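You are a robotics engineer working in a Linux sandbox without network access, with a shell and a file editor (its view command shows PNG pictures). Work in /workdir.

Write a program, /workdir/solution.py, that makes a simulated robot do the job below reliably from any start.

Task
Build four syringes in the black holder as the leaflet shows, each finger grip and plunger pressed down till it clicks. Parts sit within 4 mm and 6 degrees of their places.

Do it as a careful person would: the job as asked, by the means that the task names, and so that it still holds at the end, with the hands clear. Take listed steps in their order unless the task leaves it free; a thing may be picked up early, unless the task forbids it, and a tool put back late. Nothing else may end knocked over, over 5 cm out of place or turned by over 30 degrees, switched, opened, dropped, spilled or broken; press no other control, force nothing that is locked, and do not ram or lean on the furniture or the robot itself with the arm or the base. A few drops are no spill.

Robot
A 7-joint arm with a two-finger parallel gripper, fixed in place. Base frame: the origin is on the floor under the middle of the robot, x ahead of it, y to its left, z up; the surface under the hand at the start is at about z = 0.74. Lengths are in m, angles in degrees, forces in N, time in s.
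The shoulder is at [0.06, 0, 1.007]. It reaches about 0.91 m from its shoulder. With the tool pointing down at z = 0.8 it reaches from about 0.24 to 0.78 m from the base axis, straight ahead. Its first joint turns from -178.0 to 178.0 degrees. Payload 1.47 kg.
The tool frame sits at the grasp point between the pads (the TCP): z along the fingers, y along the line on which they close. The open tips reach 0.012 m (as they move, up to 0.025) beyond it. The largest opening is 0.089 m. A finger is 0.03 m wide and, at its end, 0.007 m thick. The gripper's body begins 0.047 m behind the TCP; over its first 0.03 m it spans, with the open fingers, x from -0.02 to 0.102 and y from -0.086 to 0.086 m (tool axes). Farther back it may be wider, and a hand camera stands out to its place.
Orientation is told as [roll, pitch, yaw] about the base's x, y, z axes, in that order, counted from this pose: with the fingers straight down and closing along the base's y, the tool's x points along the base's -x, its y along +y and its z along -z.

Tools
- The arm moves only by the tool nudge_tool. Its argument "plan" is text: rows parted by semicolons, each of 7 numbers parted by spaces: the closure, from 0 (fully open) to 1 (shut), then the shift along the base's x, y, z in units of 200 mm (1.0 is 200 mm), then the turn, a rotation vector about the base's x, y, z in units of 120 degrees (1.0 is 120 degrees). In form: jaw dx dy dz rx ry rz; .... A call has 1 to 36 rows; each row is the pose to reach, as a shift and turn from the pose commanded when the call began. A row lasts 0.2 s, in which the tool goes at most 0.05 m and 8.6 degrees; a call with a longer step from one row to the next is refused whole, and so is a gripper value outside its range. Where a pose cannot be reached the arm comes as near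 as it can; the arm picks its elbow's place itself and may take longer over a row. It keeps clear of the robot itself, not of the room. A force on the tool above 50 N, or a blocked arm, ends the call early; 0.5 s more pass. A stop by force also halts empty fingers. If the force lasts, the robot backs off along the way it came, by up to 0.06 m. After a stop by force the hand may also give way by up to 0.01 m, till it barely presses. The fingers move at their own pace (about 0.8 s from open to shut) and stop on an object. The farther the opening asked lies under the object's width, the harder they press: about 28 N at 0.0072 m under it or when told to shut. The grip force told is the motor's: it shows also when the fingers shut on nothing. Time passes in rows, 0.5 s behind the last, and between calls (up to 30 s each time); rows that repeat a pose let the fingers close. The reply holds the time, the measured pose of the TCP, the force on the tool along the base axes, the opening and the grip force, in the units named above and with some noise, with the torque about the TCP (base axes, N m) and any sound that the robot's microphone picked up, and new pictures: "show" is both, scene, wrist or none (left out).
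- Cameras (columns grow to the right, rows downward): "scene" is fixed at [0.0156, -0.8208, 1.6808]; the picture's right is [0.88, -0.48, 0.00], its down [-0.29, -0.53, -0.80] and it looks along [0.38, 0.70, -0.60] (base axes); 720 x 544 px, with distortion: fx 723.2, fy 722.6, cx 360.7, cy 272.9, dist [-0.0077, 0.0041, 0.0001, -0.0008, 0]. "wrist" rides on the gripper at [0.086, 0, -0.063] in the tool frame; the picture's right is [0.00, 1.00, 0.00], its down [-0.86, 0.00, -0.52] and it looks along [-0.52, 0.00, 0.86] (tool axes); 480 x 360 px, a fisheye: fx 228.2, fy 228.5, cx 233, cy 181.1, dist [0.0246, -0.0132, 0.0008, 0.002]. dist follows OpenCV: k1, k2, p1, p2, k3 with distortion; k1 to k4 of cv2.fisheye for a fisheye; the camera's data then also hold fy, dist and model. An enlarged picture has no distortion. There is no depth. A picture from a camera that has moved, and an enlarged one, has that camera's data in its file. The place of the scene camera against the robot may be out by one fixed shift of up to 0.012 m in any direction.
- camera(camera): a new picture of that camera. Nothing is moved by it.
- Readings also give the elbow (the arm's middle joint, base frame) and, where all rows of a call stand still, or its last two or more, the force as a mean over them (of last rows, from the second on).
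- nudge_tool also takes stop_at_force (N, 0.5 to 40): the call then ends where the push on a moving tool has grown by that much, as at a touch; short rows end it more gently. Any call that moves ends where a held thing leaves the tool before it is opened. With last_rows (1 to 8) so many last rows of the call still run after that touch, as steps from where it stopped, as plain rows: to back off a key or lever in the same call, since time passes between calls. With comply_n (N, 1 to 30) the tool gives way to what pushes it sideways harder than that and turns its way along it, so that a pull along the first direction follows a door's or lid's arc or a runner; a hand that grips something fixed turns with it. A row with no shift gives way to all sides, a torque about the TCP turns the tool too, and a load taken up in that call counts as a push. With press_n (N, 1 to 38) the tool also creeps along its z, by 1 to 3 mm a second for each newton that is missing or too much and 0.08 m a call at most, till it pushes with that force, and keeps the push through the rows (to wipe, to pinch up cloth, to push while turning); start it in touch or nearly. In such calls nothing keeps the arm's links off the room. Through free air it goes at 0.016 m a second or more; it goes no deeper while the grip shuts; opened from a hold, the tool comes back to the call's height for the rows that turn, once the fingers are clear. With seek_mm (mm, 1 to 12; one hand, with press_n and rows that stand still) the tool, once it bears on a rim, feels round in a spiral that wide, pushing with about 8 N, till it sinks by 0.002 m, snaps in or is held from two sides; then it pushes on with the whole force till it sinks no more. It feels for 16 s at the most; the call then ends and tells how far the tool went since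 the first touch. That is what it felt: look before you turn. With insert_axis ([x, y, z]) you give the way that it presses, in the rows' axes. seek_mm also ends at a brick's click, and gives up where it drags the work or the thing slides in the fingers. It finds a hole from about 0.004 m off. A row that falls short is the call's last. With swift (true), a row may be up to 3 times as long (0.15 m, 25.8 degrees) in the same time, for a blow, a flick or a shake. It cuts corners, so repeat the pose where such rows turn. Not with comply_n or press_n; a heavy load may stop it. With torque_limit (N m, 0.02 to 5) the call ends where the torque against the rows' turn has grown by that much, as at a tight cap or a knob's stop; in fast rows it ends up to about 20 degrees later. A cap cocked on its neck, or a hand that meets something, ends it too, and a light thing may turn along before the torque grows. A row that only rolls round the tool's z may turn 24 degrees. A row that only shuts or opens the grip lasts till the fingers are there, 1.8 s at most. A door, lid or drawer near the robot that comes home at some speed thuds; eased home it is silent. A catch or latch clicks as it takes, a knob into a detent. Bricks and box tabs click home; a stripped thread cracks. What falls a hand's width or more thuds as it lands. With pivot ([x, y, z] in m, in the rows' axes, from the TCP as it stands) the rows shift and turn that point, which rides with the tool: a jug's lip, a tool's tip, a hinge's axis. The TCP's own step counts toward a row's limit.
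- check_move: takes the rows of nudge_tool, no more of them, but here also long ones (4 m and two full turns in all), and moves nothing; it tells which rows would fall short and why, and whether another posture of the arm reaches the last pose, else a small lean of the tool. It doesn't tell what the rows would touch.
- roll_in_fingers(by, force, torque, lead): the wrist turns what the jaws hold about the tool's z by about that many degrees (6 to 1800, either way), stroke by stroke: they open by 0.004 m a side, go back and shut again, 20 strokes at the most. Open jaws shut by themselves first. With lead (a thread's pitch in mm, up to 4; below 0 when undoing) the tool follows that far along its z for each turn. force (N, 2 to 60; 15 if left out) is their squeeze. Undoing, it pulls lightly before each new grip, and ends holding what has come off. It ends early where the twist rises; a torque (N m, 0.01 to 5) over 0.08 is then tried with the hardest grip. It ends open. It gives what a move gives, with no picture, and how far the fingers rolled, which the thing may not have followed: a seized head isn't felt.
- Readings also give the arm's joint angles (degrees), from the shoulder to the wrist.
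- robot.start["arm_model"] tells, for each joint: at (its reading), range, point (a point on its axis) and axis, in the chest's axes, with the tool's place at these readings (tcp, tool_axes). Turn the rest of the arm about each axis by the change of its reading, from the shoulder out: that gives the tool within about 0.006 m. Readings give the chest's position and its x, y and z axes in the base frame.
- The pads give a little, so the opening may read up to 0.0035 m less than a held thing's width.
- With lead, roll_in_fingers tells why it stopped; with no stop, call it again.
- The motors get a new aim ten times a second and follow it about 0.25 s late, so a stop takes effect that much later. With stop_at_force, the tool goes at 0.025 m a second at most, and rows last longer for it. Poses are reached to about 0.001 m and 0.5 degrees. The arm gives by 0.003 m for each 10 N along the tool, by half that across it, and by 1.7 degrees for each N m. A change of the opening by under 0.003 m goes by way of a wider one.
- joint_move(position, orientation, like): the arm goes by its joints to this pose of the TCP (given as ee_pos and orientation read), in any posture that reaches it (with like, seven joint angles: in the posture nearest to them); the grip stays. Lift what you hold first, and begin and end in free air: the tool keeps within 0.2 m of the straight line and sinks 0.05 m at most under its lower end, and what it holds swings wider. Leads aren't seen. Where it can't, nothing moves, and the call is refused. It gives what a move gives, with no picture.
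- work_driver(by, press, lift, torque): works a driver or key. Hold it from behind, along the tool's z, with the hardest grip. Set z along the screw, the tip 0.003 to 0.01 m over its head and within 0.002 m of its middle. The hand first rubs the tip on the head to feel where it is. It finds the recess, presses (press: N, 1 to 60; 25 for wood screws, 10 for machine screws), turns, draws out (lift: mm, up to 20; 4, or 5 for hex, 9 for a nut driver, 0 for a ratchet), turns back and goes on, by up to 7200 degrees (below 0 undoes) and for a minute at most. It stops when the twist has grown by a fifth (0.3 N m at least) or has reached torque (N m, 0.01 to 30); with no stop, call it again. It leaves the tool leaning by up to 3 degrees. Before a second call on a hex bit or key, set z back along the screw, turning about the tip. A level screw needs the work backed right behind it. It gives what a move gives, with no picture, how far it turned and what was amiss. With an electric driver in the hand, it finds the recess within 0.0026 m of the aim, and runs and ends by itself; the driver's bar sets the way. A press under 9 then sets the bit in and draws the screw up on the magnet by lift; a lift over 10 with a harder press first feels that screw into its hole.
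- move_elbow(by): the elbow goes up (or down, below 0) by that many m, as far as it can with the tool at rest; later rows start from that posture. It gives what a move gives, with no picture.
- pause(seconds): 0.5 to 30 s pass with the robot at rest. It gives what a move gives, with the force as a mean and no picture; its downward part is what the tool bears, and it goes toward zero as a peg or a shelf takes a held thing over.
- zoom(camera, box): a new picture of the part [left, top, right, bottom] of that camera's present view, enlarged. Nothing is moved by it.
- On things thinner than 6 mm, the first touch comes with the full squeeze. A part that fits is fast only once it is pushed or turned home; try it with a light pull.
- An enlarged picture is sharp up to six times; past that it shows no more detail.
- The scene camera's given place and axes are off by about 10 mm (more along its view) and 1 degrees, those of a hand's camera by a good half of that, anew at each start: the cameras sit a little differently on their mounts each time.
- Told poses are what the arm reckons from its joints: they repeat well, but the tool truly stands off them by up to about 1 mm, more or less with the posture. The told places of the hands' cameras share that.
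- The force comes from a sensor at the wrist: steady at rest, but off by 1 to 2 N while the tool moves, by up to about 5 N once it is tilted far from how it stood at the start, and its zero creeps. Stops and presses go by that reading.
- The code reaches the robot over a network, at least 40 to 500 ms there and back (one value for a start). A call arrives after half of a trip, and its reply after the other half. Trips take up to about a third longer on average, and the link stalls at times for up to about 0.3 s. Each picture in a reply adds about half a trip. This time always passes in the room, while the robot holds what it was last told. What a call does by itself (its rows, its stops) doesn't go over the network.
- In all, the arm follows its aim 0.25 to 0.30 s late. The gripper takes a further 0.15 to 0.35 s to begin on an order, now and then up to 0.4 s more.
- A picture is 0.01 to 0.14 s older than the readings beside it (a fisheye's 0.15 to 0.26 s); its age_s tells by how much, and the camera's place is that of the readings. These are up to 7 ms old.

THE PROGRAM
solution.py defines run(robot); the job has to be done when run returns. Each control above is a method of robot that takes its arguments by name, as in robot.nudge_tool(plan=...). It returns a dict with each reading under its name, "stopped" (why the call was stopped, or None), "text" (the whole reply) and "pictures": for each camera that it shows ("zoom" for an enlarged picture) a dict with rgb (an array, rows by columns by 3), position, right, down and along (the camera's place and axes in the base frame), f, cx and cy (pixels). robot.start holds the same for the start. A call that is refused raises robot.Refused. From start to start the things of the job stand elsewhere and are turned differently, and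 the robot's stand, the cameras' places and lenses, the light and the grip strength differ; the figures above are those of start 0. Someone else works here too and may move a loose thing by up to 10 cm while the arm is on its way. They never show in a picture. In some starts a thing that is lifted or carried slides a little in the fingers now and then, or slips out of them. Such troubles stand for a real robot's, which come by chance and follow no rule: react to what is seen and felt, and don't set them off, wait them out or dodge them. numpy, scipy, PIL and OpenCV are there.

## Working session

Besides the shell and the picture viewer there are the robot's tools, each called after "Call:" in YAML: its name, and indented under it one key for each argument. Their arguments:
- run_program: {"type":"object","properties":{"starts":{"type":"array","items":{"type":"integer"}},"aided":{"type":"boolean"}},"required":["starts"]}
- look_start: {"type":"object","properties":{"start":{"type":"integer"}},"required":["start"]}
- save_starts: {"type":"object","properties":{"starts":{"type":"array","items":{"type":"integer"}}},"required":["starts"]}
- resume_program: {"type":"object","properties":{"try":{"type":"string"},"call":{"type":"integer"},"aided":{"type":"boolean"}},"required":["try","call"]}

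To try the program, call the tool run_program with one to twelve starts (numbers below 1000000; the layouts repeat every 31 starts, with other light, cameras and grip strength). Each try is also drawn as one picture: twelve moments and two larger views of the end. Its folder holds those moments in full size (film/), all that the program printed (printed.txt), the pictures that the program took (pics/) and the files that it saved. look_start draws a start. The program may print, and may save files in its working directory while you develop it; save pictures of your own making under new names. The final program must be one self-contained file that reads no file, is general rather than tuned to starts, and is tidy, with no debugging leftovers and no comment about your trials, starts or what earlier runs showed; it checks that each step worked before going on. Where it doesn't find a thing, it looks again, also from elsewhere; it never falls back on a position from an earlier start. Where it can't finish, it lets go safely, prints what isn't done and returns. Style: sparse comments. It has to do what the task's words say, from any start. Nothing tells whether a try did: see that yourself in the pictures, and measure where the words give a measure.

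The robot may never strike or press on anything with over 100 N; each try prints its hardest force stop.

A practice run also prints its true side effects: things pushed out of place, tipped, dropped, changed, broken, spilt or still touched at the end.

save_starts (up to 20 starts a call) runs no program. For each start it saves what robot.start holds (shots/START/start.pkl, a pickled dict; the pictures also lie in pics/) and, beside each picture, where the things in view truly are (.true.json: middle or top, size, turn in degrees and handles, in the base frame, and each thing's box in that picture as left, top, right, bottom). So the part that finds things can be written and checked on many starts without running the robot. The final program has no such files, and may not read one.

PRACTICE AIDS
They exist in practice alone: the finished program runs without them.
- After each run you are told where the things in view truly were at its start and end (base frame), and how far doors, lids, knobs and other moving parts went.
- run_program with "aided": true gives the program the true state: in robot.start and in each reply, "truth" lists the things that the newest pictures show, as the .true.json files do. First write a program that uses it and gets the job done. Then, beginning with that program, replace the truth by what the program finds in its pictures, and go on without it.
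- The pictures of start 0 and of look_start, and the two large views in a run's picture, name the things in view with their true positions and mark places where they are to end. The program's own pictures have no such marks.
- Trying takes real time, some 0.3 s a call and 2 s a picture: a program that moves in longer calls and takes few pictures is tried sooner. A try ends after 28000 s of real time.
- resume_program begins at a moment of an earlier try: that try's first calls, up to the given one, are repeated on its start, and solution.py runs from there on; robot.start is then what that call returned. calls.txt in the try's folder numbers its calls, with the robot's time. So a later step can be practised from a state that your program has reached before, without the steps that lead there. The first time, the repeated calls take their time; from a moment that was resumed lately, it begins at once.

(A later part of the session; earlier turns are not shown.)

View /workdir/v/a.png

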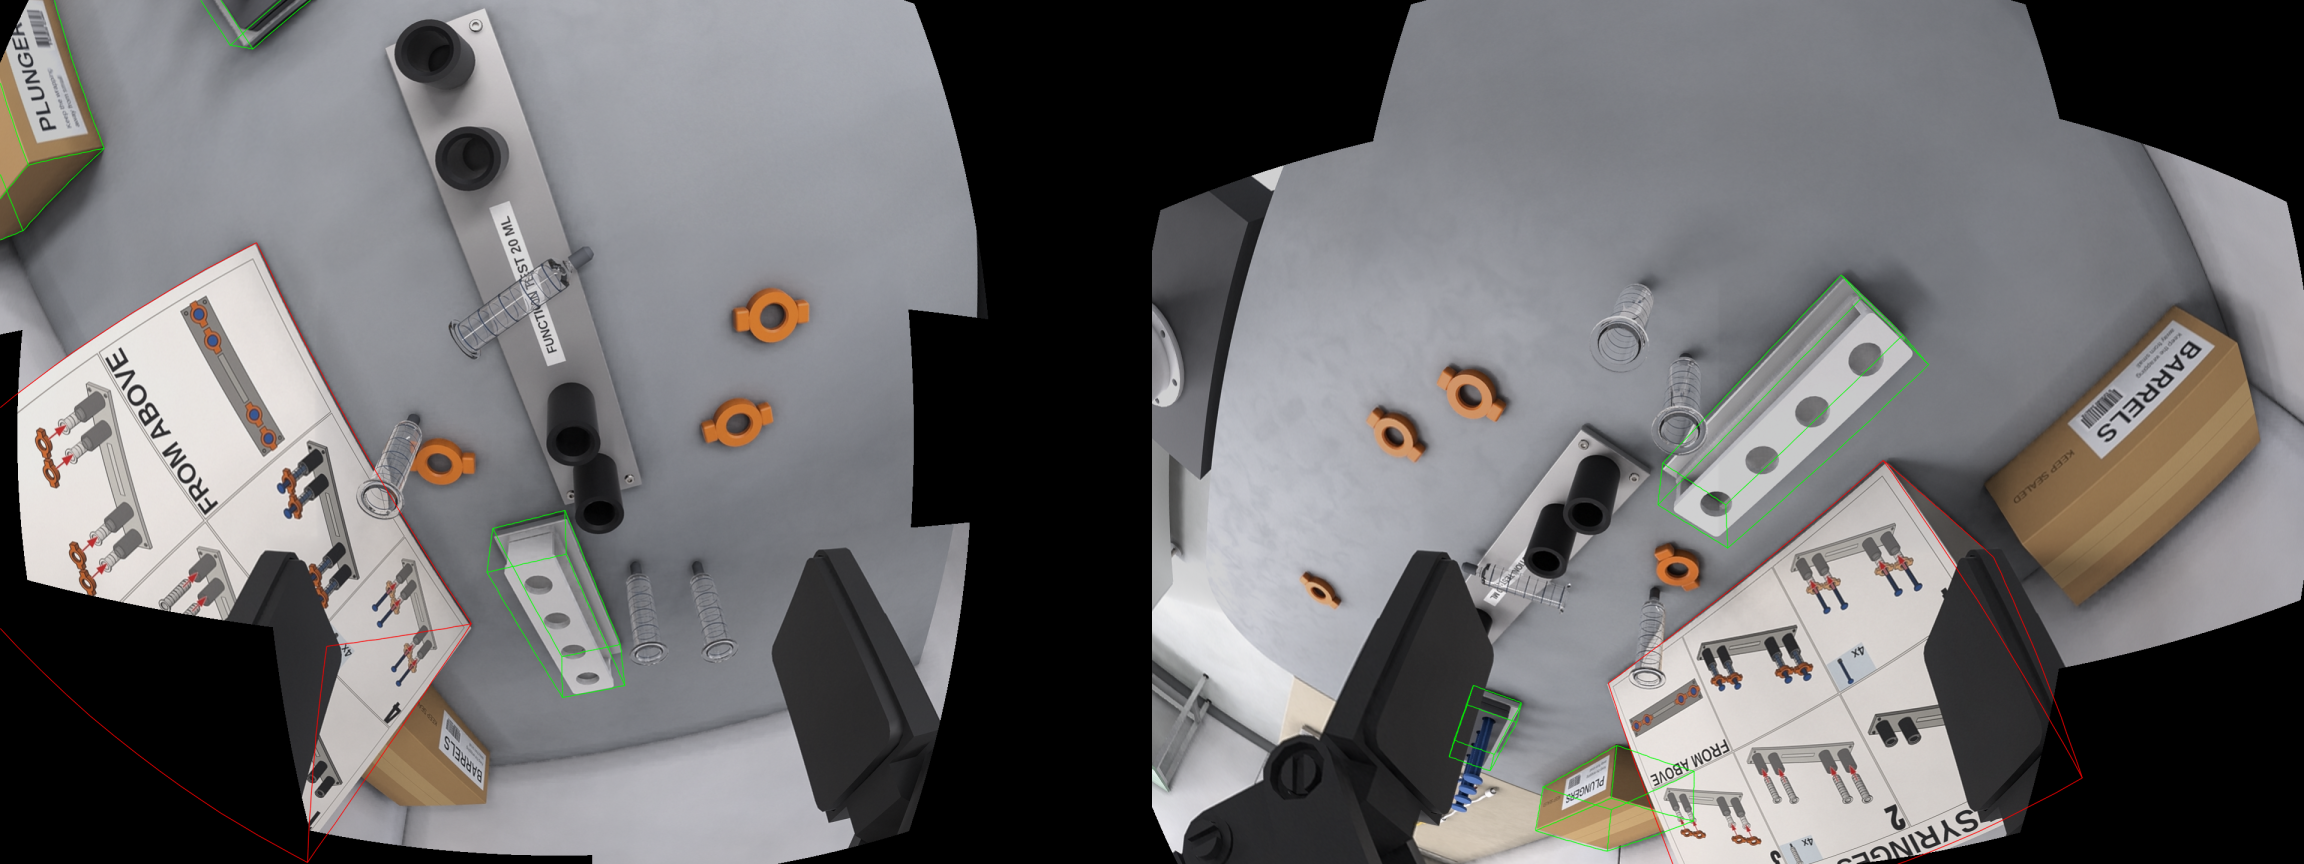

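```bash
cd /workdir && ls && wc -l src/*.py && cat src/a_geometry.py
```

```text
base.py
collect.py
data.py
dev1.py
dev10.py
dev11.py
dev12.py
dev13.py
dev14.py
dev15.py
dev2.py
dev3.py
dev4.py
dev5.py
dev6.py
dev7.py
dev8.py
dev9.py
devtail.py
fits.pkl
h0.npy
lib.py
o1.txt
o2.txt
par.sh
pics
runs
sheet.py
shots
solution.py
src
start0
v
  152 src/a_geometry.py
  319 src/b_view.py
  198 src/c_find.py
  165 src/d_arm.py
   98 src/e_move.py
  932 total
"""Builds four syringes in the holder: barrels, then finger grips, then plungers."""
import itertools

import cv2
import numpy as np
from scipy.spatial.transform import Rotation

RNG = np.random.default_rng(0)
X, Y, Z = np.eye(3)
DOWN = np.diag([-1.0, 1.0, -1.0])

# Sizes in metres. A barrel's or plunger's frame sits at its tip, z along it;
# a grip's in the middle of its underside, x along its wings; the holder's on the table.
TABLE, CEILING = 0.74, 0.16
SOCKETS = (-0.160, -0.095, 0.095, 0.160)
PLATE, SOCKET_TOP, SOCKET_R = 0.008, 0.064, 0.018
BARREL_LEN, BARREL_R, FLANGE_R = 0.107, 0.0113, 0.016
RINGS = 0.0315 + 0.00882 * np.arange(9) - 0.00025 * (np.arange(9) % 2)
GRIP_R, GRIP_H, GRIP_SINK = 0.0195, 0.010, 0.005
PLUNGER_LEN, DISC_R, PLUNGER_SEAT = 0.110, 0.0125, 0.027
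MIDDLE = 0.5 * BARREL_LEN * Z
BARREL_PROFILE = np.array([(0.0, 0.003), (0.003, 0.005), (0.026, BARREL_R), (0.104, FLANGE_R), (BARREL_LEN, FLANGE_R)])
RACK_FLOOR = 0.012
LEAFLET_LEAN = np.array([0.458, 0.0, 0.889])
MAX_OPEN = 0.089
LENS = np.array([0.086, 0.0, -0.063])
LENS_TILT = np.arctan2(0.52, 0.854)


class Trouble(Exception):
    """A step went wrong and has to be tried afresh."""


# ---------------------------------------------------------------- geometry

def unit(v):
    v = np.asarray(v, float)
    return v / (np.linalg.norm(v, axis=-1, keepdims=True) + 1e-12)


def turn(vector):
    return Rotation.from_rotvec(vector).as_matrix()


def turn_of(matrix):
    return Rotation.from_matrix(matrix).as_rotvec()


def wrap(angle):
    return (angle + np.pi) % (2 * np.pi) - np.pi


def angle_between(a, b):
    return np.arccos(np.clip(unit(a) @ unit(b), -1, 1))


def frame(position=(0, 0, 0), axes=np.eye(3)):
    position, axes = np.asarray(position, float), np.asarray(axes, float)
    pose = np.zeros(np.broadcast_shapes(position.shape[:-1], axes.shape[:-2]) + (4, 4))
    pose[..., :3, :3], pose[..., :3, 3], pose[..., 3, 3] = axes, position, 1
    return pose


def axes_along(z):
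    """Axes whose z is the given direction, reached by the shortest turn."""
    z = unit(z)
    side = np.cross(Z, z) + 1e-9 * X
    return turn(unit(side) * np.arctan2(np.linalg.norm(side, axis=-1), z[..., 2])[..., None])


def apply(pose, points):
    points = np.asarray(points, float)
    if points.ndim == 1:
        return pose[..., :3, :3] @ points + pose[..., :3, 3]
    return points @ np.swapaxes(pose[..., :3, :3], -1, -2) + pose[..., None, :3, 3]


def shifted(pose, shift):
    return frame(pose[..., :3, 3] + shift, pose[..., :3, :3])


def twisted(pose, twist, pivot):
    """The pose shifted by twist[:3] and turned by twist[3:] about a point of its own."""
    axes = turn(twist[..., 3:6]) @ pose[..., :3, :3]
    return frame(apply(pose, pivot) + twist[..., :3] - axes @ pivot, axes)


def heading(v):
    return np.arctan2(v[1], v[0])


def circle(radius, z, count=48):
    a = np.linspace(0, 2 * np.pi, count, endpoint=False)
    return np.column_stack([radius * np.cos(a), radius * np.sin(a), np.full(count, z)])


def revolved(profile, count=16):
    return np.vstack([circle(radius, level, count) for level, radius in profile])


def box_points(low, high, spacing):
    """Points on the surface of a box."""
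    ticks = [np.linspace(a, b, 1 + int(np.ceil(abs(b - a) / spacing))) for a, b in zip(low, high)]
    grid = np.stack(np.meshgrid(*ticks), -1).reshape(-1, 3)
    return grid[(np.isclose(grid, low) | np.isclose(grid, high)).any(1)]


class Solid:
    """A box (three half sizes) or a cylinder (radius, half height) to keep clear of."""

    def __init__(self, pose, middle, half, margin):
        self.inverse = np.linalg.inv(pose @ frame(middle))
        self.half, self.margin = np.array(half, float), margin

    def room(self, points):
        p = np.abs(apply(self.inverse, points))
        if len(self.half) == 2:
            p = np.column_stack([np.hypot(p[:, 0], p[:, 1]), p[:, 2]])
        p -= self.half
        return np.linalg.norm(np.maximum(p, 0), axis=1) + np.minimum(p.max(1), 0) - self.margin


def room(solids, points):
    return min(solid.room(points).min() for solid in solids)


def finger_reach(width):
    """How far the fingertips stand out beyond the TCP; they swing on 55 mm links."""
    return np.sqrt(0.055 ** 2 - (0.0355 - (MAX_OPEN - width) / 2) ** 2) - 0.030


def finger_blocks(width):
    y, z = width / 2, finger_reach(width)
    blocks = [((-0.016, y, z - 0.045), (0.016, y + 0.007, z)),
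              ((-0.009, y + 0.007, z - 0.045), (0.009, y + 0.015, z - 0.016)),
              ((-0.015, y + 0.003, z - 0.062), (0.015, y + 0.024, z - 0.039)),
              ((-0.012, y + 0.015, z - 0.085), (0.012, y + 0.046, z - 0.052))]
    return blocks + [((a[0], -b[1], a[2]), (b[0], -a[1], b[2])) for a, b in blocks]


BODY_BLOCKS = [((-0.023, -0.052, -0.085), (0.023, 0.052, -0.047)),
               ((-0.033, -0.052, -0.130), (0.033, 0.052, -0.085)),
               ((-0.060, -0.030, -0.140), (-0.030, 0.030, -0.088)),
               ((0.070, -0.016, -0.092), (0.105, 0.016, -0.047)),
               ((0.030, -0.006, -0.115), (0.085, 0.006, -0.075)),
               ((-0.045, -0.045, -0.200), (0.045, 0.045, -0.130))]
BODY_POINTS = np.vstack([box_points(a, b, 0.016) for a, b in BODY_BLOCKS]
                        + [circle(r, z, 12) for r, z in ((0.06, -0.2), (0.075, -0.25), (0.06, -0.31))])


def hand_points(width, spacing=0.008):
    return np.vstack([box_points(a, b, spacing) for a, b in finger_blocks(width)] + [BODY_POINTS])
```

```bash
cd /workdir && cat src/b_view.py
```

```text
# ---------------------------------------------------------------- pictures

class View:
    """A picture of the hand camera. `mount` is its error: shift, turn and focal scale."""

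    def __init__(self, picture, mount, tool, width):
        self.picture, self.mount, self.tool, self.width = picture, mount, tool, width
        self.rgb = np.asarray(picture["rgb"], np.uint8)
        self.told_axes = np.column_stack([picture[k] for k in ("right", "down", "along")])
        self.focal = np.array([picture["f"], picture.get("fy", picture["f"])], float)
        self.centre = np.array([picture["cx"], picture["cy"]], float)
        self.dist = picture["dist"] if picture.get("model") == "fisheye" else None
        self.maps = {}

    @property
    def eye(self):
        return self.picture["position"] + self.told_axes @ self.mount[:3]

    @property
    def axes(self):
        return self.told_axes @ cv2.Rodrigues(self.mount[3:6].copy())[0]

    def bent(self, angle):
        return angle * np.polyval([*self.dist[3::-1], 1], angle * angle)

    def pixel_of(self, d):
        if self.dist is None:
            plane = d[..., :2] / np.maximum(d[..., 2:], 1e-3)
        else:
            r = np.hypot(d[..., :1], d[..., 1:2]) + 1e-9
            plane = d[..., :2] / r * self.bent(np.minimum(np.arctan2(r, d[..., 2:]), 1.5))
        return plane * self.focal * (1 + self.mount[6]) + self.centre

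    def direction_of(self, pixels):
        plane = (pixels - self.centre) / (self.focal * (1 + self.mount[6]))
        if self.dist is None:
            return unit(np.concatenate([plane, np.ones_like(plane[..., :1])], -1))
        r = np.linalg.norm(plane, axis=-1, keepdims=True) + 1e-9
        angle = r * r / self.bent(r)
        return np.concatenate([plane / r * np.sin(angle), np.cos(angle)], -1)

    def project(self, points):
        return self.pixel_of((points - self.eye) @ self.axes)

    def rays(self, pixels):
        return self.direction_of(pixels) @ self.axes.T

    def on_level(self, pixels, z):
        rays = self.rays(pixels)
        return self.eye + rays * ((z - self.eye[2]) / np.minimum(rays[..., 2], -0.05))[..., None]

    def whole(self, name):
        if name not in self.maps:
            self.maps[name] = getattr(self, "map_" + name)()
        return self.maps[name]

    def read(self, name, pixels):
        image = self.whole(name)
        flat = np.clip(pixels, -9, 9999).astype(np.float32).reshape(-1, 2)
        values = cv2.remap(image, np.resize(flat, (len(flat) // 1000 + 1, 1000, 2)), None, cv2.INTER_LINEAR)
        return values.reshape((-1,) + image.shape[2:])[:len(flat)].reshape(pixels.shape[:-1] + image.shape[2:])

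    def sees(self, pixels):
        return self.read("open", pixels) > 0

    def erase(self, points):
        """Takes the lines of a thing that has been found out of the picture."""
        cv2.fillConvexPoly(self.whole("lines"), cv2.convexHull(self.project(points).astype(np.int32)), (0, 0))

    def map_open(self):
        """1 where the picture shows the room, 0 on the hand and outside the lens's circle."""
        seen = np.array(self.picture.get("filled", np.ones(self.rgb.shape[:2], np.uint8)), np.uint8)
        if self.dist is not None:
            seen &= cv2.circle(np.zeros_like(seen), self.centre.astype(int), int(1.07 * self.focal[0]), 1, -1)
        for low, high in finger_blocks(self.width) + BODY_BLOCKS[:1]:
            pixels = self.project(apply(self.tool, box_points(np.array(low) - 4e-4, np.array(high) + 4e-4, 0.01)))
            cv2.fillConvexPoly(seen, cv2.convexHull(np.clip(pixels, -2e4, 2e4).astype(np.int32)), 0)
        return cv2.erode(seen, np.ones((5, 5)), borderValue=0)

    def map_grey(self):
        pixels = self.rgb[::3, ::3][self.whole("open")[::3, ::3] > 0]
        top = pixels.max(1, initial=0)
        grey = pixels[(pixels.min(1, initial=255) > 0.68 * top) & (top > 50) & (top < 250)]
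        return np.median(grey, 0) if len(grey) > 100 else np.full(3, 128)

    def even(self, channel):
        """A colour channel relative to the picture's usual grey."""
        return cv2.GaussianBlur(self.rgb[..., channel] / np.float32(self.whole("grey")[channel]), (0, 0), 0.6)

    def warmth(self):
        red, blue = self.even(0), self.even(2)
        return (red - blue) / (red + blue + 0.15)

    def map_orange(self):
        return np.clip(self.warmth() / 0.5, 0, 1)

    def map_brown(self):
        return np.clip((self.warmth() - 0.08) / 0.2, 0, 1)

    def map_blue(self):
        return np.clip(-self.warmth() / 0.4, 0, 1)

    def map_dark(self):
        return np.clip(1 - np.maximum(self.even(0), self.even(2)), -0.1, 1)

    def map_pale(self):
        return np.log(np.minimum(self.even(0), self.even(2)) + 0.1)

    def map_lines(self):
        """Thin dark lines, as vectors at twice the angle of their normals."""
        dents = cv2.morphologyEx(np.log(self.even(0) + 0.15), cv2.MORPH_BLACKHAT, np.ones((7, 7)))
        dents = cv2.GaussianBlur(dents, (0, 0), 0.9)
        xx, yy, xy = (cv2.Sobel(dents, -1, *order, scale=-0.25) for order in ((2, 0), (0, 2), (1, 1)))
        lines = np.dstack([xx - yy, 2 * xy])
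        lines *= ((xx + yy > 0) * self.whole("open") / (np.hypot(xx - yy, 2 * xy) + 0.03))[..., None]
        return lines

    def map_wide_lines(self):
        return cv2.GaussianBlur(self.whole("lines"), (0, 0), 1.5) * 1.8


def stitched(whole, tiles, scale):
    """The enlarged tiles of one fisheye view, joined to a sharper fisheye view."""
    size = tuple(int(n * scale) for n in whole.rgb.shape[1::-1])
    rays = whole.rays(np.dstack(np.indices(whole.rgb.shape[:2])[::-1]).astype(float))
    total, weight = np.zeros(size[::-1] + (3,), np.uint8), np.zeros(size[::-1], np.float32)
    for tile in sorted(tiles, key=lambda tile: tile.focal[0]):
        pixels = tile.pixel_of(rays @ tile.axes).astype(np.float32)
        inside = (pixels > 0).all(2) & (pixels < tile.rgb.shape[1::-1]).all(2)
        gain = np.median((whole.rgb[inside] + 1.0) / (cv2.remap(tile.rgb, pixels, None, cv2.INTER_LINEAR)[inside] + 1.0), 0)
        left, top, width, height = cv2.boundingRect(inside.astype(np.uint8))
        pixels = cv2.resize(pixels[top:top + height, left:left + width], None, fx=scale, fy=scale)
        part = np.s_[top * scale:(top + height) * scale, left * scale:(left + width) * scale]
        depth = np.minimum(pixels - 2, np.float32(tile.rgb.shape[1::-1]) - 3 - pixels).min(2)
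        share = np.where(weight[part] > 0, np.clip(depth / 20, 0, 1), depth > 0).astype(np.float32)
        evened = np.clip(tile.rgb * gain, 0, 255).astype(np.uint8)
        total[part] = cv2.blendLinear(cv2.remap(evened, pixels, None, cv2.INTER_CUBIC), total[part], share, 1 - share)
        weight[part] += share
    (f, fy), (cx, cy) = whole.focal * scale, (whole.centre + 0.5) * scale - 0.5
    picture = dict(whole.picture, rgb=total, f=f, fy=fy, cx=cx, cy=cy, filled=weight > 0)
    return View(picture, whole.mount, whole.tool, whole.width)


# ---------------------------------------------------------------- searching by score

def climb(score, pose, spread, pivot, rounds=12, count=200, shrink=0.75):
    """Random search round a pose, in shrinking steps."""
    spread, best = np.array(spread, float), score(pose[None])[0]
    for _ in range(rounds):
        twists = RNG.normal(size=(count, 6)) * spread * RNG.uniform(0.2, 1, (count, 1))
        trials = twisted(pose, twists, pivot)
        values = score(trials)
        mean = twisted(pose, twists[np.argsort(-values)[:count // 20]].mean(0), pivot)
        for trial, value in ((trials[values.argmax()], values.max()), (mean, score(mean[None])[0])):
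            if value > best:
                pose, best = trial, value
        spread *= shrink
    return pose, best


def distinct(finds, pivot, apart, least):
    kept = []
    for pose, value in sorted(finds, key=lambda find: -find[1]):
        if value > least and all(np.linalg.norm(apply(pose, pivot) - apply(p, pivot)) > apart for p, _ in kept):
            kept.append((pose, value))
    return kept


def search(score, seeds, spread, pivot, apart, starts, least, **effort):
    """Climbs from the best seeds; gives (pose, score) of the distinct finds, best first."""
    if not len(seeds):
        return []
    values = np.concatenate([score(seeds[i:i + 1000]) for i in range(0, len(seeds), 1000)])
    places, finds = apply(seeds, pivot), []
    while len(finds) < starts and np.isfinite(values.max()):
        i = values.argmax()
        finds.append(climb(score, seeds[i], spread, pivot, **effort))
        values[np.linalg.norm(places - places[i], axis=1) < apart / 2] = -np.inf
    return distinct(finds, pivot, apart, least)


def contrast(views, signal, inner, outer):
    """Scores poses by how much more of a signal their inner probes show than their outer ones."""
    probes = np.vstack([inner, outer])

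    def score(poses):
        points = apply(poses, probes)
        total = weight = 0
        for view in views:
            pixels = view.project(points)
            values, seen = view.read(signal, pixels), view.sees(pixels)
            seen = seen[:, :len(inner)] & seen[:, len(inner):]
            total = total + (seen * np.clip(values[:, :len(inner)] - values[:, len(inner):], -0.6, 0.6)).sum(1)
            weight = weight + seen.sum(1)
        return total / (weight + 0.3 * len(inner))
    return score


def spots(views, signal, least, z, count):
    """Random places on a level where the views show a signal."""
    places = [np.zeros((0, 3))]
    for view in views:
        rows, columns = np.nonzero((view.whole(signal) > least) & (view.whole("open") > 0))
        places.append(view.on_level(np.column_stack([columns, rows]).astype(float), z))
    places = np.vstack(places)
    places = places[(np.hypot(places[:, 0], places[:, 1]) < 1.25) & (places[:, 0] > 0.1)]
    return places[RNG.integers(len(places), size=count)] if len(places) else places


def flat_seeds(places, anchors):
    """Level poses, turned at random, with one of their anchors on each place."""
    axes = turn(RNG.uniform(-np.pi, np.pi, (len(places), 1)) * Z)
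    anchors = np.asarray(anchors, float)[RNG.integers(len(anchors), size=len(places))]
    return frame(places - (axes @ anchors[..., None])[..., 0], axes)


# ---------------------------------------------------------------- fitting outlines

def rounded_box(low, high, radius):
    ways = unit([w for w in itertools.product((-1, 0, 1), repeat=3) if any(w)])
    corners = box_points(np.array(low) + radius, np.array(high) - radius, 1)
    return (corners[:, None] + radius * ways).reshape(-1, 3)


def cylinder(radius, low, high):
    return np.vstack([circle(radius, low), circle(radius, high)])


HOLDER_SHAPE = [(cylinder(SOCKET_R, PLATE, SOCKET_TOP) + y * Y, "dark") for y in SOCKETS]
GRIP_SHAPE = [(cylinder(GRIP_R, 0, GRIP_H), "orange")] + [
    (rounded_box((0.0185, -0.0078, 0), (0.029, 0.0078, GRIP_H), 0.0015) * (side, 1, 1), "orange") for side in (1, -1)]
PLUNGER_SHAPE = [(cylinder(DISC_R, PLUNGER_LEN - 0.003, PLUNGER_LEN), "blue"),
                 (cylinder(0.0068, 0.014, PLUNGER_LEN - 0.003), "blue"),
                 (cylinder(0.0088, 0.002, 0.011), "dark")]


def outline(view, shape, pose):
    """Points of a shape on its outline in a view, their normals in the picture and their signals."""
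    pixels = [view.project(apply(pose, points)).astype(np.float32) for points, _ in shape]
    hulls = [cv2.convexHull(p, returnPoints=False)[:, 0] for p in pixels]
    parts = []
    for k, ((points, signal), hull) in enumerate(zip(shape, hulls)):
        loop = np.append(hull, hull[0])
        along = np.append(0, np.cumsum(np.linalg.norm(np.diff(pixels[k][loop], axis=0), axis=1)))
        at = np.interp(np.linspace(0, along[-1], int(np.clip(along[-1] / 5, 12, 120)), endpoint=False),
                       along, np.arange(len(loop)))
        first, share = at.astype(int), (at % 1)[:, None]
        own = points[loop[first]] * (1 - share) + points[loop[first + 1]] * share
        normal = unit(pixels[k][loop[first + 1]] - pixels[k][loop[first]]) @ [[0, -1], [1, 0]]
        middle = view.project(apply(pose, own))
        free = view.sees(middle - 3 * normal)
        for other in set(range(len(shape))) - {k}:
            free &= np.array([cv2.pointPolygonTest(pixels[other][hulls[other]], tuple(p), True) < -3 for p in middle])
        parts.append((own[free], normal[free], np.full(free.sum(), signal)))
    return [np.concatenate(column) for column in zip(*parts)]


def trace(view, shape, pose, reach):
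    """Finds the picture's edges within `reach` metres of a shape's outline.

    Gives the outline's own points, their normals, the edge pixels and which were found.
    """
    own, normal, signals = outline(view, shape, pose)
    if not len(own):
        return own, normal, normal, np.zeros(0, bool)
    middle = view.project(apply(pose, own))
    scale = view.focal[0] / np.linalg.norm(apply(pose, own.mean(0)) - view.eye)

    def read(pixels):
        values = np.zeros(pixels.shape[:2])
        for signal in set(signals):
            values[signals == signal] = view.read(signal, pixels[signals == signal])
        return np.where(view.sees(pixels), values, np.nan)

    if reach > 0.004:
        ticks = np.arange(-reach, reach, 0.001) * scale
        shifts = np.stack(np.meshgrid(ticks, ticks), -1).reshape(-1, 2)
        inner, outer = (read((middle + side * 0.0015 * scale * normal)[:, None] + shifts) for side in (-1, 1))
        middle, reach = middle + shifts[np.nansum(np.clip(inner - outer, -0.4, 0.4), 0).argmax()], 0.003
    steps = np.arange(-max(3, round(reach * scale)), max(3, round(reach * scale)) + 0.1, 0.5)
    values = read(middle[:, None] + steps[:, None] * normal[:, None])
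    fall = np.nan_to_num(values[:, :-4] - values[:, 4:])
    best = (fall * (1 - 0.3 * np.abs(steps[2:-2]) / steps[-1]))[:, 1:-1].argmax(1) + 1
    a, b, c = (fall[np.arange(len(best)), best + d] for d in (-1, 0, 1))
    offset = steps[best + 2] + 0.25 * np.clip((c - a) / np.maximum(2 * b - a - c, 1e-6), -1, 1)
    return own, normal, middle + offset[:, None] * normal, b > 0.07


def fit_outline(views, shape, pose, spread, reaches=(0.008, 0.003, 0.003, 0.0015, 0.001, 0.001), mount_spread=None):
    """Fits a pose, and if asked the camera's mount, to the edges in the views.

    `spread` is how far each may be from the guess. Gives the pose and the share of its outline that fits.
    """
    pivot, mount = np.vstack([points for points, _ in shape]).mean(0), views[0].mount
    spread = np.concatenate([spread, [] if mount_spread is None else mount_spread])
    x = np.concatenate([np.zeros(6), mount])[:len(spread)]

    def misfits(x, traces):
        mount[:len(x) - 6] = x[6:]
        moved, parts = twisted(pose, x, pivot), []
        for view, (own, normal, edge, _) in zip(views, traces):
            points = apply(moved, own)
            size = np.linalg.norm(points - view.eye, axis=1) / view.focal[0]
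            parts.append(((view.project(points) - edge) * normal).sum(1) * size)
        return np.concatenate(parts)

    for reach in reaches:
        traces = [trace(view, shape, twisted(pose, x, pivot), reach) for view in views]
        found = np.concatenate([t[3] for t in traces])
        for _ in range(3):
            errors = misfits(x, traces)
            slopes = np.column_stack([(misfits(x + 1e-5 * e, traces) - errors) / 1e-5 for e in np.eye(len(x))])
            weights = found / (1 + (4 * errors / reach) ** 2) ** 2 / 0.001 ** 2
            x = x - np.linalg.solve(slopes.T * weights @ slopes + np.diag(spread ** -2),
                                    slopes.T * weights @ errors + x / spread ** 2)
    good = found & (np.abs(misfits(x, traces)) < 0.0007)
    return twisted(pose, x, pivot), good.sum() / max(len(good), 40)
```

```bash
cd /workdir && cat src/c_find.py
```

```text
# ---------------------------------------------------------------- finding things

FLAT = np.array([0.008, 0.008, 0, 0, 0, 0.08])
STEADY = np.array([0.01, 0.01, 0.003, 0.01, 0.01, 0.1])


def find_holder(views, table):
    """The holder's pose with x away from the robot, or None."""
    inner = np.repeat([(0, y, z) for y in SOCKETS for z in (0.03, 0.05)], 3, axis=0)
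    outer = inner + [step for y in SOCKETS for _ in range(2)
                     for step in ((0.04, 0, -0.02), (-0.04, 0, -0.02), (0, -0.6 * y, -0.02) if abs(y) < 0.1
                                  else (0, 0.25 * y, -0.02))]
    seeds = flat_seeds(spots(views, "dark", 0.5, table + 0.04, 40000), [(0, y, 0.04) for y in SOCKETS])
    finds = search(contrast(views, "dark", inner, outer), seeds, FLAT * (1, 1, 1, 1, 1, 0.5), np.zeros(3), 0.03, 6, 0.25)
    if not finds:
        return None
    pose = finds[0][0]
    return pose if pose[:2, 0] @ pose[:2, 3] > 0 else pose @ frame(axes=turn(np.pi * Z))


def scatter(holder, low, high, turns, count):
    """Random level poses in a stretch of the table, given in the holder's frame."""
    places = np.column_stack([RNG.uniform(low, high, (count, 2)), np.zeros(count)])
    return holder @ frame(places, turn(RNG.uniform(-turns, turns, (count, 1)) * Z))


def find_leaflet(views, holder):
    """The frame in the middle of the leaflet's lower edge, x towards its back."""
    def on_board(points):
        return np.array([(up * LEAFLET_LEAN[0], y, up * LEAFLET_LEAN[2]) for y, up in points])
    along, up = np.linspace(-0.19, 0.19, 12), np.linspace(0.02, 0.16, 5)
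    inner, outer = (on_board([(y, step) for y in along] + [(side * (0.21 - step), u) for side in (-1, 1) for u in up])
                    for step in (0.01, -0.01))
    seeds = scatter(holder, (0.03, -0.25), (0.33, 0.3), 0.6, 20000)
    return search(contrast(views, "pale", inner, outer), seeds, FLAT * (1, 1, 1, 1, 1, 0.5), 0 * Z, 0.05, 5, 0.1)[:1]


def find_stand(views, holder):
    holes = np.array([(0, y, 0.055) for y in (-0.075, -0.025, 0.025, 0.075)])
    steps = [(x, y, 0) for x in (-0.015, 0.015) for y in (-0.013, 0.013)]
    inner = np.array([hole + step for hole in holes for step in steps] * 2)
    outer = np.vstack([np.repeat(holes, 4, axis=0), inner[:16] * (2.2, 1, 1)])
    seeds = flat_seeds(spots(views, "pale", 0.25, holder[2, 3] + 0.055, 30000), inner)
    return search(contrast(views, "pale", inner, outer), seeds, FLAT * 0.7, 0 * Z, 0.04, 12, 0.12)[:1]


def find_cases(views, holder):
    edge = np.array([(-0.07, y, 0.0) for y in np.linspace(-0.11, 0.11, 6)]
                    + [(x, side * 0.125, 0.0) for x in (-0.05, -0.02, 0.01) for side in (-1, 1)])
    outward = np.where(edge[:, :1] < -0.06, -X, np.sign(edge[:, 1:2]) * Y)
    inner = np.vstack([edge - 0.01 * outward + 0.01 * Z, edge[6:] - 0.01 * outward[6:] + 0.08 * Z])
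    outer = np.vstack([edge + 0.01 * outward, edge[6:] + 0.015 * outward[6:] + 0.085 * Z])
    seeds = scatter(holder, (0.2, -0.55), (0.45, 0.65), 0.5, 20000)
    return search(contrast(views, "brown", inner, outer), seeds, FLAT, 0 * Z, 0.24, 6, 0.2)[:2]


def grip_score(views):
    ring = circle(0.015, GRIP_H, 12)
    wings = np.array([(side * 0.0245, y, GRIP_H) for side in (-1, 1) for y in (-0.002, 0.002)] * 3)
    beside = ring[np.abs(ring[:, 1]) > 0.01]
    inner = np.vstack([ring, beside, wings])
    outer = np.vstack([ring * (0.1, 0.1, 0.7), beside * (1.8, 1.8, 0.5), wings[:8] * (1, 7.5, 0.5), wings[8:] * (1.45, 1, 0.5)])
    return contrast(views, "orange", inner, outer)


def find_grips(views, table, wanted):
    seeds = flat_seeds(spots(views, "orange", 0.6, table + GRIP_H, 20000), circle(0.015, GRIP_H))
    return search(grip_score(views), seeds[wanted(seeds[:, :3, 3])], (0.003, 0.003, 0.001, 0, 0, 0.3), 0 * Z,
                  0.035, 16, 0.15, rounds=8, count=100)


def underhang(axes, profile):
    """How far the lowest point of a round part lies below its tip."""
    upness = axes[..., 2:]
    return (profile[:, 1] * np.sqrt(np.maximum(1 - upness ** 2, 0)) - profile[:, 0] * upness).max(-1)


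def arcs(poses, eye, levels, radius, degrees):
    """Points on circles round the poses' z axes; 0 degrees faces the eye."""
    tip, axis, angles = poses[:, :3, 3], poses[:, :3, 2], np.radians(degrees)[:, None]
    side = unit(np.cross(axis, eye - tip))
    around = np.cos(angles) * np.cross(side, axis)[:, None] + np.sin(angles) * side[:, None]
    return tip[:, None, None] + np.reshape(levels, (-1, 1, 1)) * axis[:, None, None] + radius * around[:, None]


def drawn(view, signal, curves):
    """How well each point of the curves lies on a thin dark line."""
    pixels = view.project(curves)
    (x, y), lines = np.moveaxis(unit(np.gradient(pixels, axis=2)), -1, 0), view.read(signal, pixels)
    return lines[..., 0] * (y * y - x * x) - 2 * lines[..., 1] * x * y


def barrel_score(views, signal="lines", table=None, count=9):
    """Scores poses by a barrel's printed rings, the rim of its flange and its dark cap."""
    def score(poses):
        total = 0
        for view in views:
            rings = drawn(view, signal, arcs(poses, view.eye, RINGS, BARREL_R, np.linspace(-60, 60, count))).mean(2)
            value = 0.5 * rings.mean(1) + 0.5 * np.sort(rings, 1)[:, 1:6].mean(1)
            if count > 3:
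                rim = drawn(view, signal, arcs(poses, view.eye, 0.1064, 0.0153, np.arange(0, 360, 18)))
                cap = view.read("dark", view.project(arcs(poses, view.eye, (0.003, 0.006), 0.0085, (-90, 90))))
                core = view.read("dark", view.project(arcs(poses, view.eye, (0.003, 0.006), 0.003, (-60, 60))))
                value += 0.3 * rim.mean((1, 2)) + 0.3 * np.clip(core - cap, -0.1, 0.3).mean((1, 2))
            ends = view.project(apply(poses, RINGS[[0, -1], None] * Z))
            total = total + value * np.clip(np.linalg.norm(ends[:, 0] - ends[:, 1], axis=1) / 20 - 1.6, 0, 1)
        if table is None:
            return total / len(views)
        gap = poses[:, 2, 3] - underhang(poses[:, :3, 2], BARREL_PROFILE) - table
        return total / len(views) - 20 * np.maximum(np.abs(gap - 0.0045) - 0.006, 0)
    return score


def barrel_seeds(view, table, count, wanted):
    """Resting barrels with one of their thick rings on a dark line of the picture."""
    lines = view.whole("lines")
    pixels = np.argwhere(cv2.magnitude(lines[..., 0], lines[..., 1]) > 0.3)[:, ::-1].astype(float)
    pixels = pixels[wanted(view.on_level(pixels, table + 0.01)) | wanted(view.on_level(pixels, table + 0.08))]
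    if not len(pixels):
        return np.zeros((0, 4, 4))
    pixels = pixels[RNG.integers(len(pixels), size=count)]
    line = view.read("lines", pixels)
    angle = np.arctan2(line[:, 1], line[:, 0]) / 2
    ray = view.rays(pixels)
    across = unit(np.cross(ray, view.rays(pixels + np.column_stack([np.cos(angle), np.sin(angle)]))))
    level = unit(np.cross(across, Z)) * RNG.choice((-1, 1), (count, 1))
    steep = unit(Z - across * across[:, 2:])
    kind = RNG.uniform(size=(count, 1))
    slope = np.where(kind < 0.45, RNG.normal(0.02, 0.04, kind.shape), RNG.uniform(0, np.pi / 2, kind.shape))
    axis = np.where((kind > 0.8) & (np.abs(across[:, 2:]) < 0.2), Z, np.cos(slope) * level + np.sin(slope) * steep)
    front = unit(np.cross(np.cross(axis, -ray), axis))
    offset = RNG.choice(RINGS[::2], (count, 1)) * axis + BARREL_R * front
    height = table + RNG.choice((0, 0, PLATE), count) + underhang(axis, BARREL_PROFILE) + offset[:, 2]
    seeds = frame(view.on_level(pixels, height) - offset, axes_along(axis))
    return seeds[wanted(apply(seeds, MIDDLE))]


def settle_barrel(views, pose, table=None):
    """Refines a pose, minding that the rings also fit when shifted or end for end."""
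    wide, fine = barrel_score(views, "wide_lines", table), barrel_score(views, "lines", table)
    ends = [pose, pose @ frame((RINGS[0] + RINGS[-1]) * Z, turn(np.pi * X))]
    trials = np.array([end @ frame(k * (RINGS[2] - RINGS[0]) / 2 * Z) for end in ends for k in range(-4, 5)])
    pose = trials[barrel_score(views, "wide_lines")(trials).argmax()]
    pose = climb(wide, pose, (0.003,) * 3 + (0.04,) * 3, MIDDLE, 8)[0]
    return climb(fine, pose, (0.001,) * 3 + (0.012,) * 3, MIDDLE, 10)


def find_barrels(views, table, wanted, count=60000, starts=40):
    """(pose, score) of the barrels that rest at wanted places, best first."""
    quick, seeds = barrel_score(views, "wide_lines", count=3), []
    for view in views * (count // 10000 // len(views)):
        some = barrel_seeds(view, table, 10000, wanted)
        if len(some):
            seeds.append(some[np.argsort(-quick(some))[:300]])
    if not seeds:
        return []
    finds = search(barrel_score(views, "wide_lines", table), np.concatenate(seeds), (0.003,) * 3 + (0.05,) * 3, MIDDLE,
                   0.025, starts, 0.1, rounds=8, count=100)
    finds = distinct([settle_barrel(views, pose, table) for pose, _ in finds[:14]], MIDDLE, 0.018, 0.15)
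    kept = []
    while finds and finds[0][1] > 0.15:
        kept.append(finds.pop(0))
        for view in views:
            view.erase(apply(kept[-1][0], revolved(BARREL_PROFILE[2:] * (1, 1.1))))
        score = barrel_score(views, "lines", table)
        finds = sorted(((pose, score(pose[None])[0]) for pose, _ in finds), key=lambda find: -find[1])
    for view in views:
        view.maps.clear()
    return kept


def plunger_score(views):
    """Scores poses by a plunger's blue stem and disc."""
    def score(poses):
        total = weight = 0
        for view in views:
            for levels, inside, outside, degrees in ((np.linspace(0.035, 0.085, 5), 0.002, 0.013, (-90, 90)),
                                                     (0.109, 0.008, 0.017, np.linspace(80, 280, 10))):
                inner, outer = (view.project(arcs(poses, view.eye, levels, r, degrees)) for r in (inside, outside))
                seen = view.sees(inner) & view.sees(outer)
                total = total + (seen * np.minimum(view.read("blue", inner) - view.read("blue", outer), 0.6)).sum((1, 2))
                weight = weight + seen.sum((1, 2))
        return total / (weight + 6)
    return score


def find_plungers(views, table, wanted):
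    places = spots(views, "blue", 0.5, table + RACK_FLOOR + PLUNGER_LEN, 6000)
    standing = frame(places - PLUNGER_LEN * Z)
    lying = flat_seeds(spots(views, "blue", 0.5, table + 0.011, 12000), np.outer(np.linspace(0.03, 0.11, 9), X) + 0.002 * Z)
    lying = lying @ frame(axes=turn((np.pi / 2 - 0.035) * Y))
    finds = []
    for seeds, spread in ((standing, (0.004, 0.004, 0, 0, 0, 0)), (lying, (0.004, 0.004, 0.001, 0.02, 0.02, 0.1))):
        finds += search(plunger_score(views), seeds[wanted(apply(seeds, MIDDLE))], spread, MIDDLE, 0.03, 12, 0.15,
                        rounds=8, count=100)
    return distinct(finds, MIDDLE, 0.025, 0.15)
```

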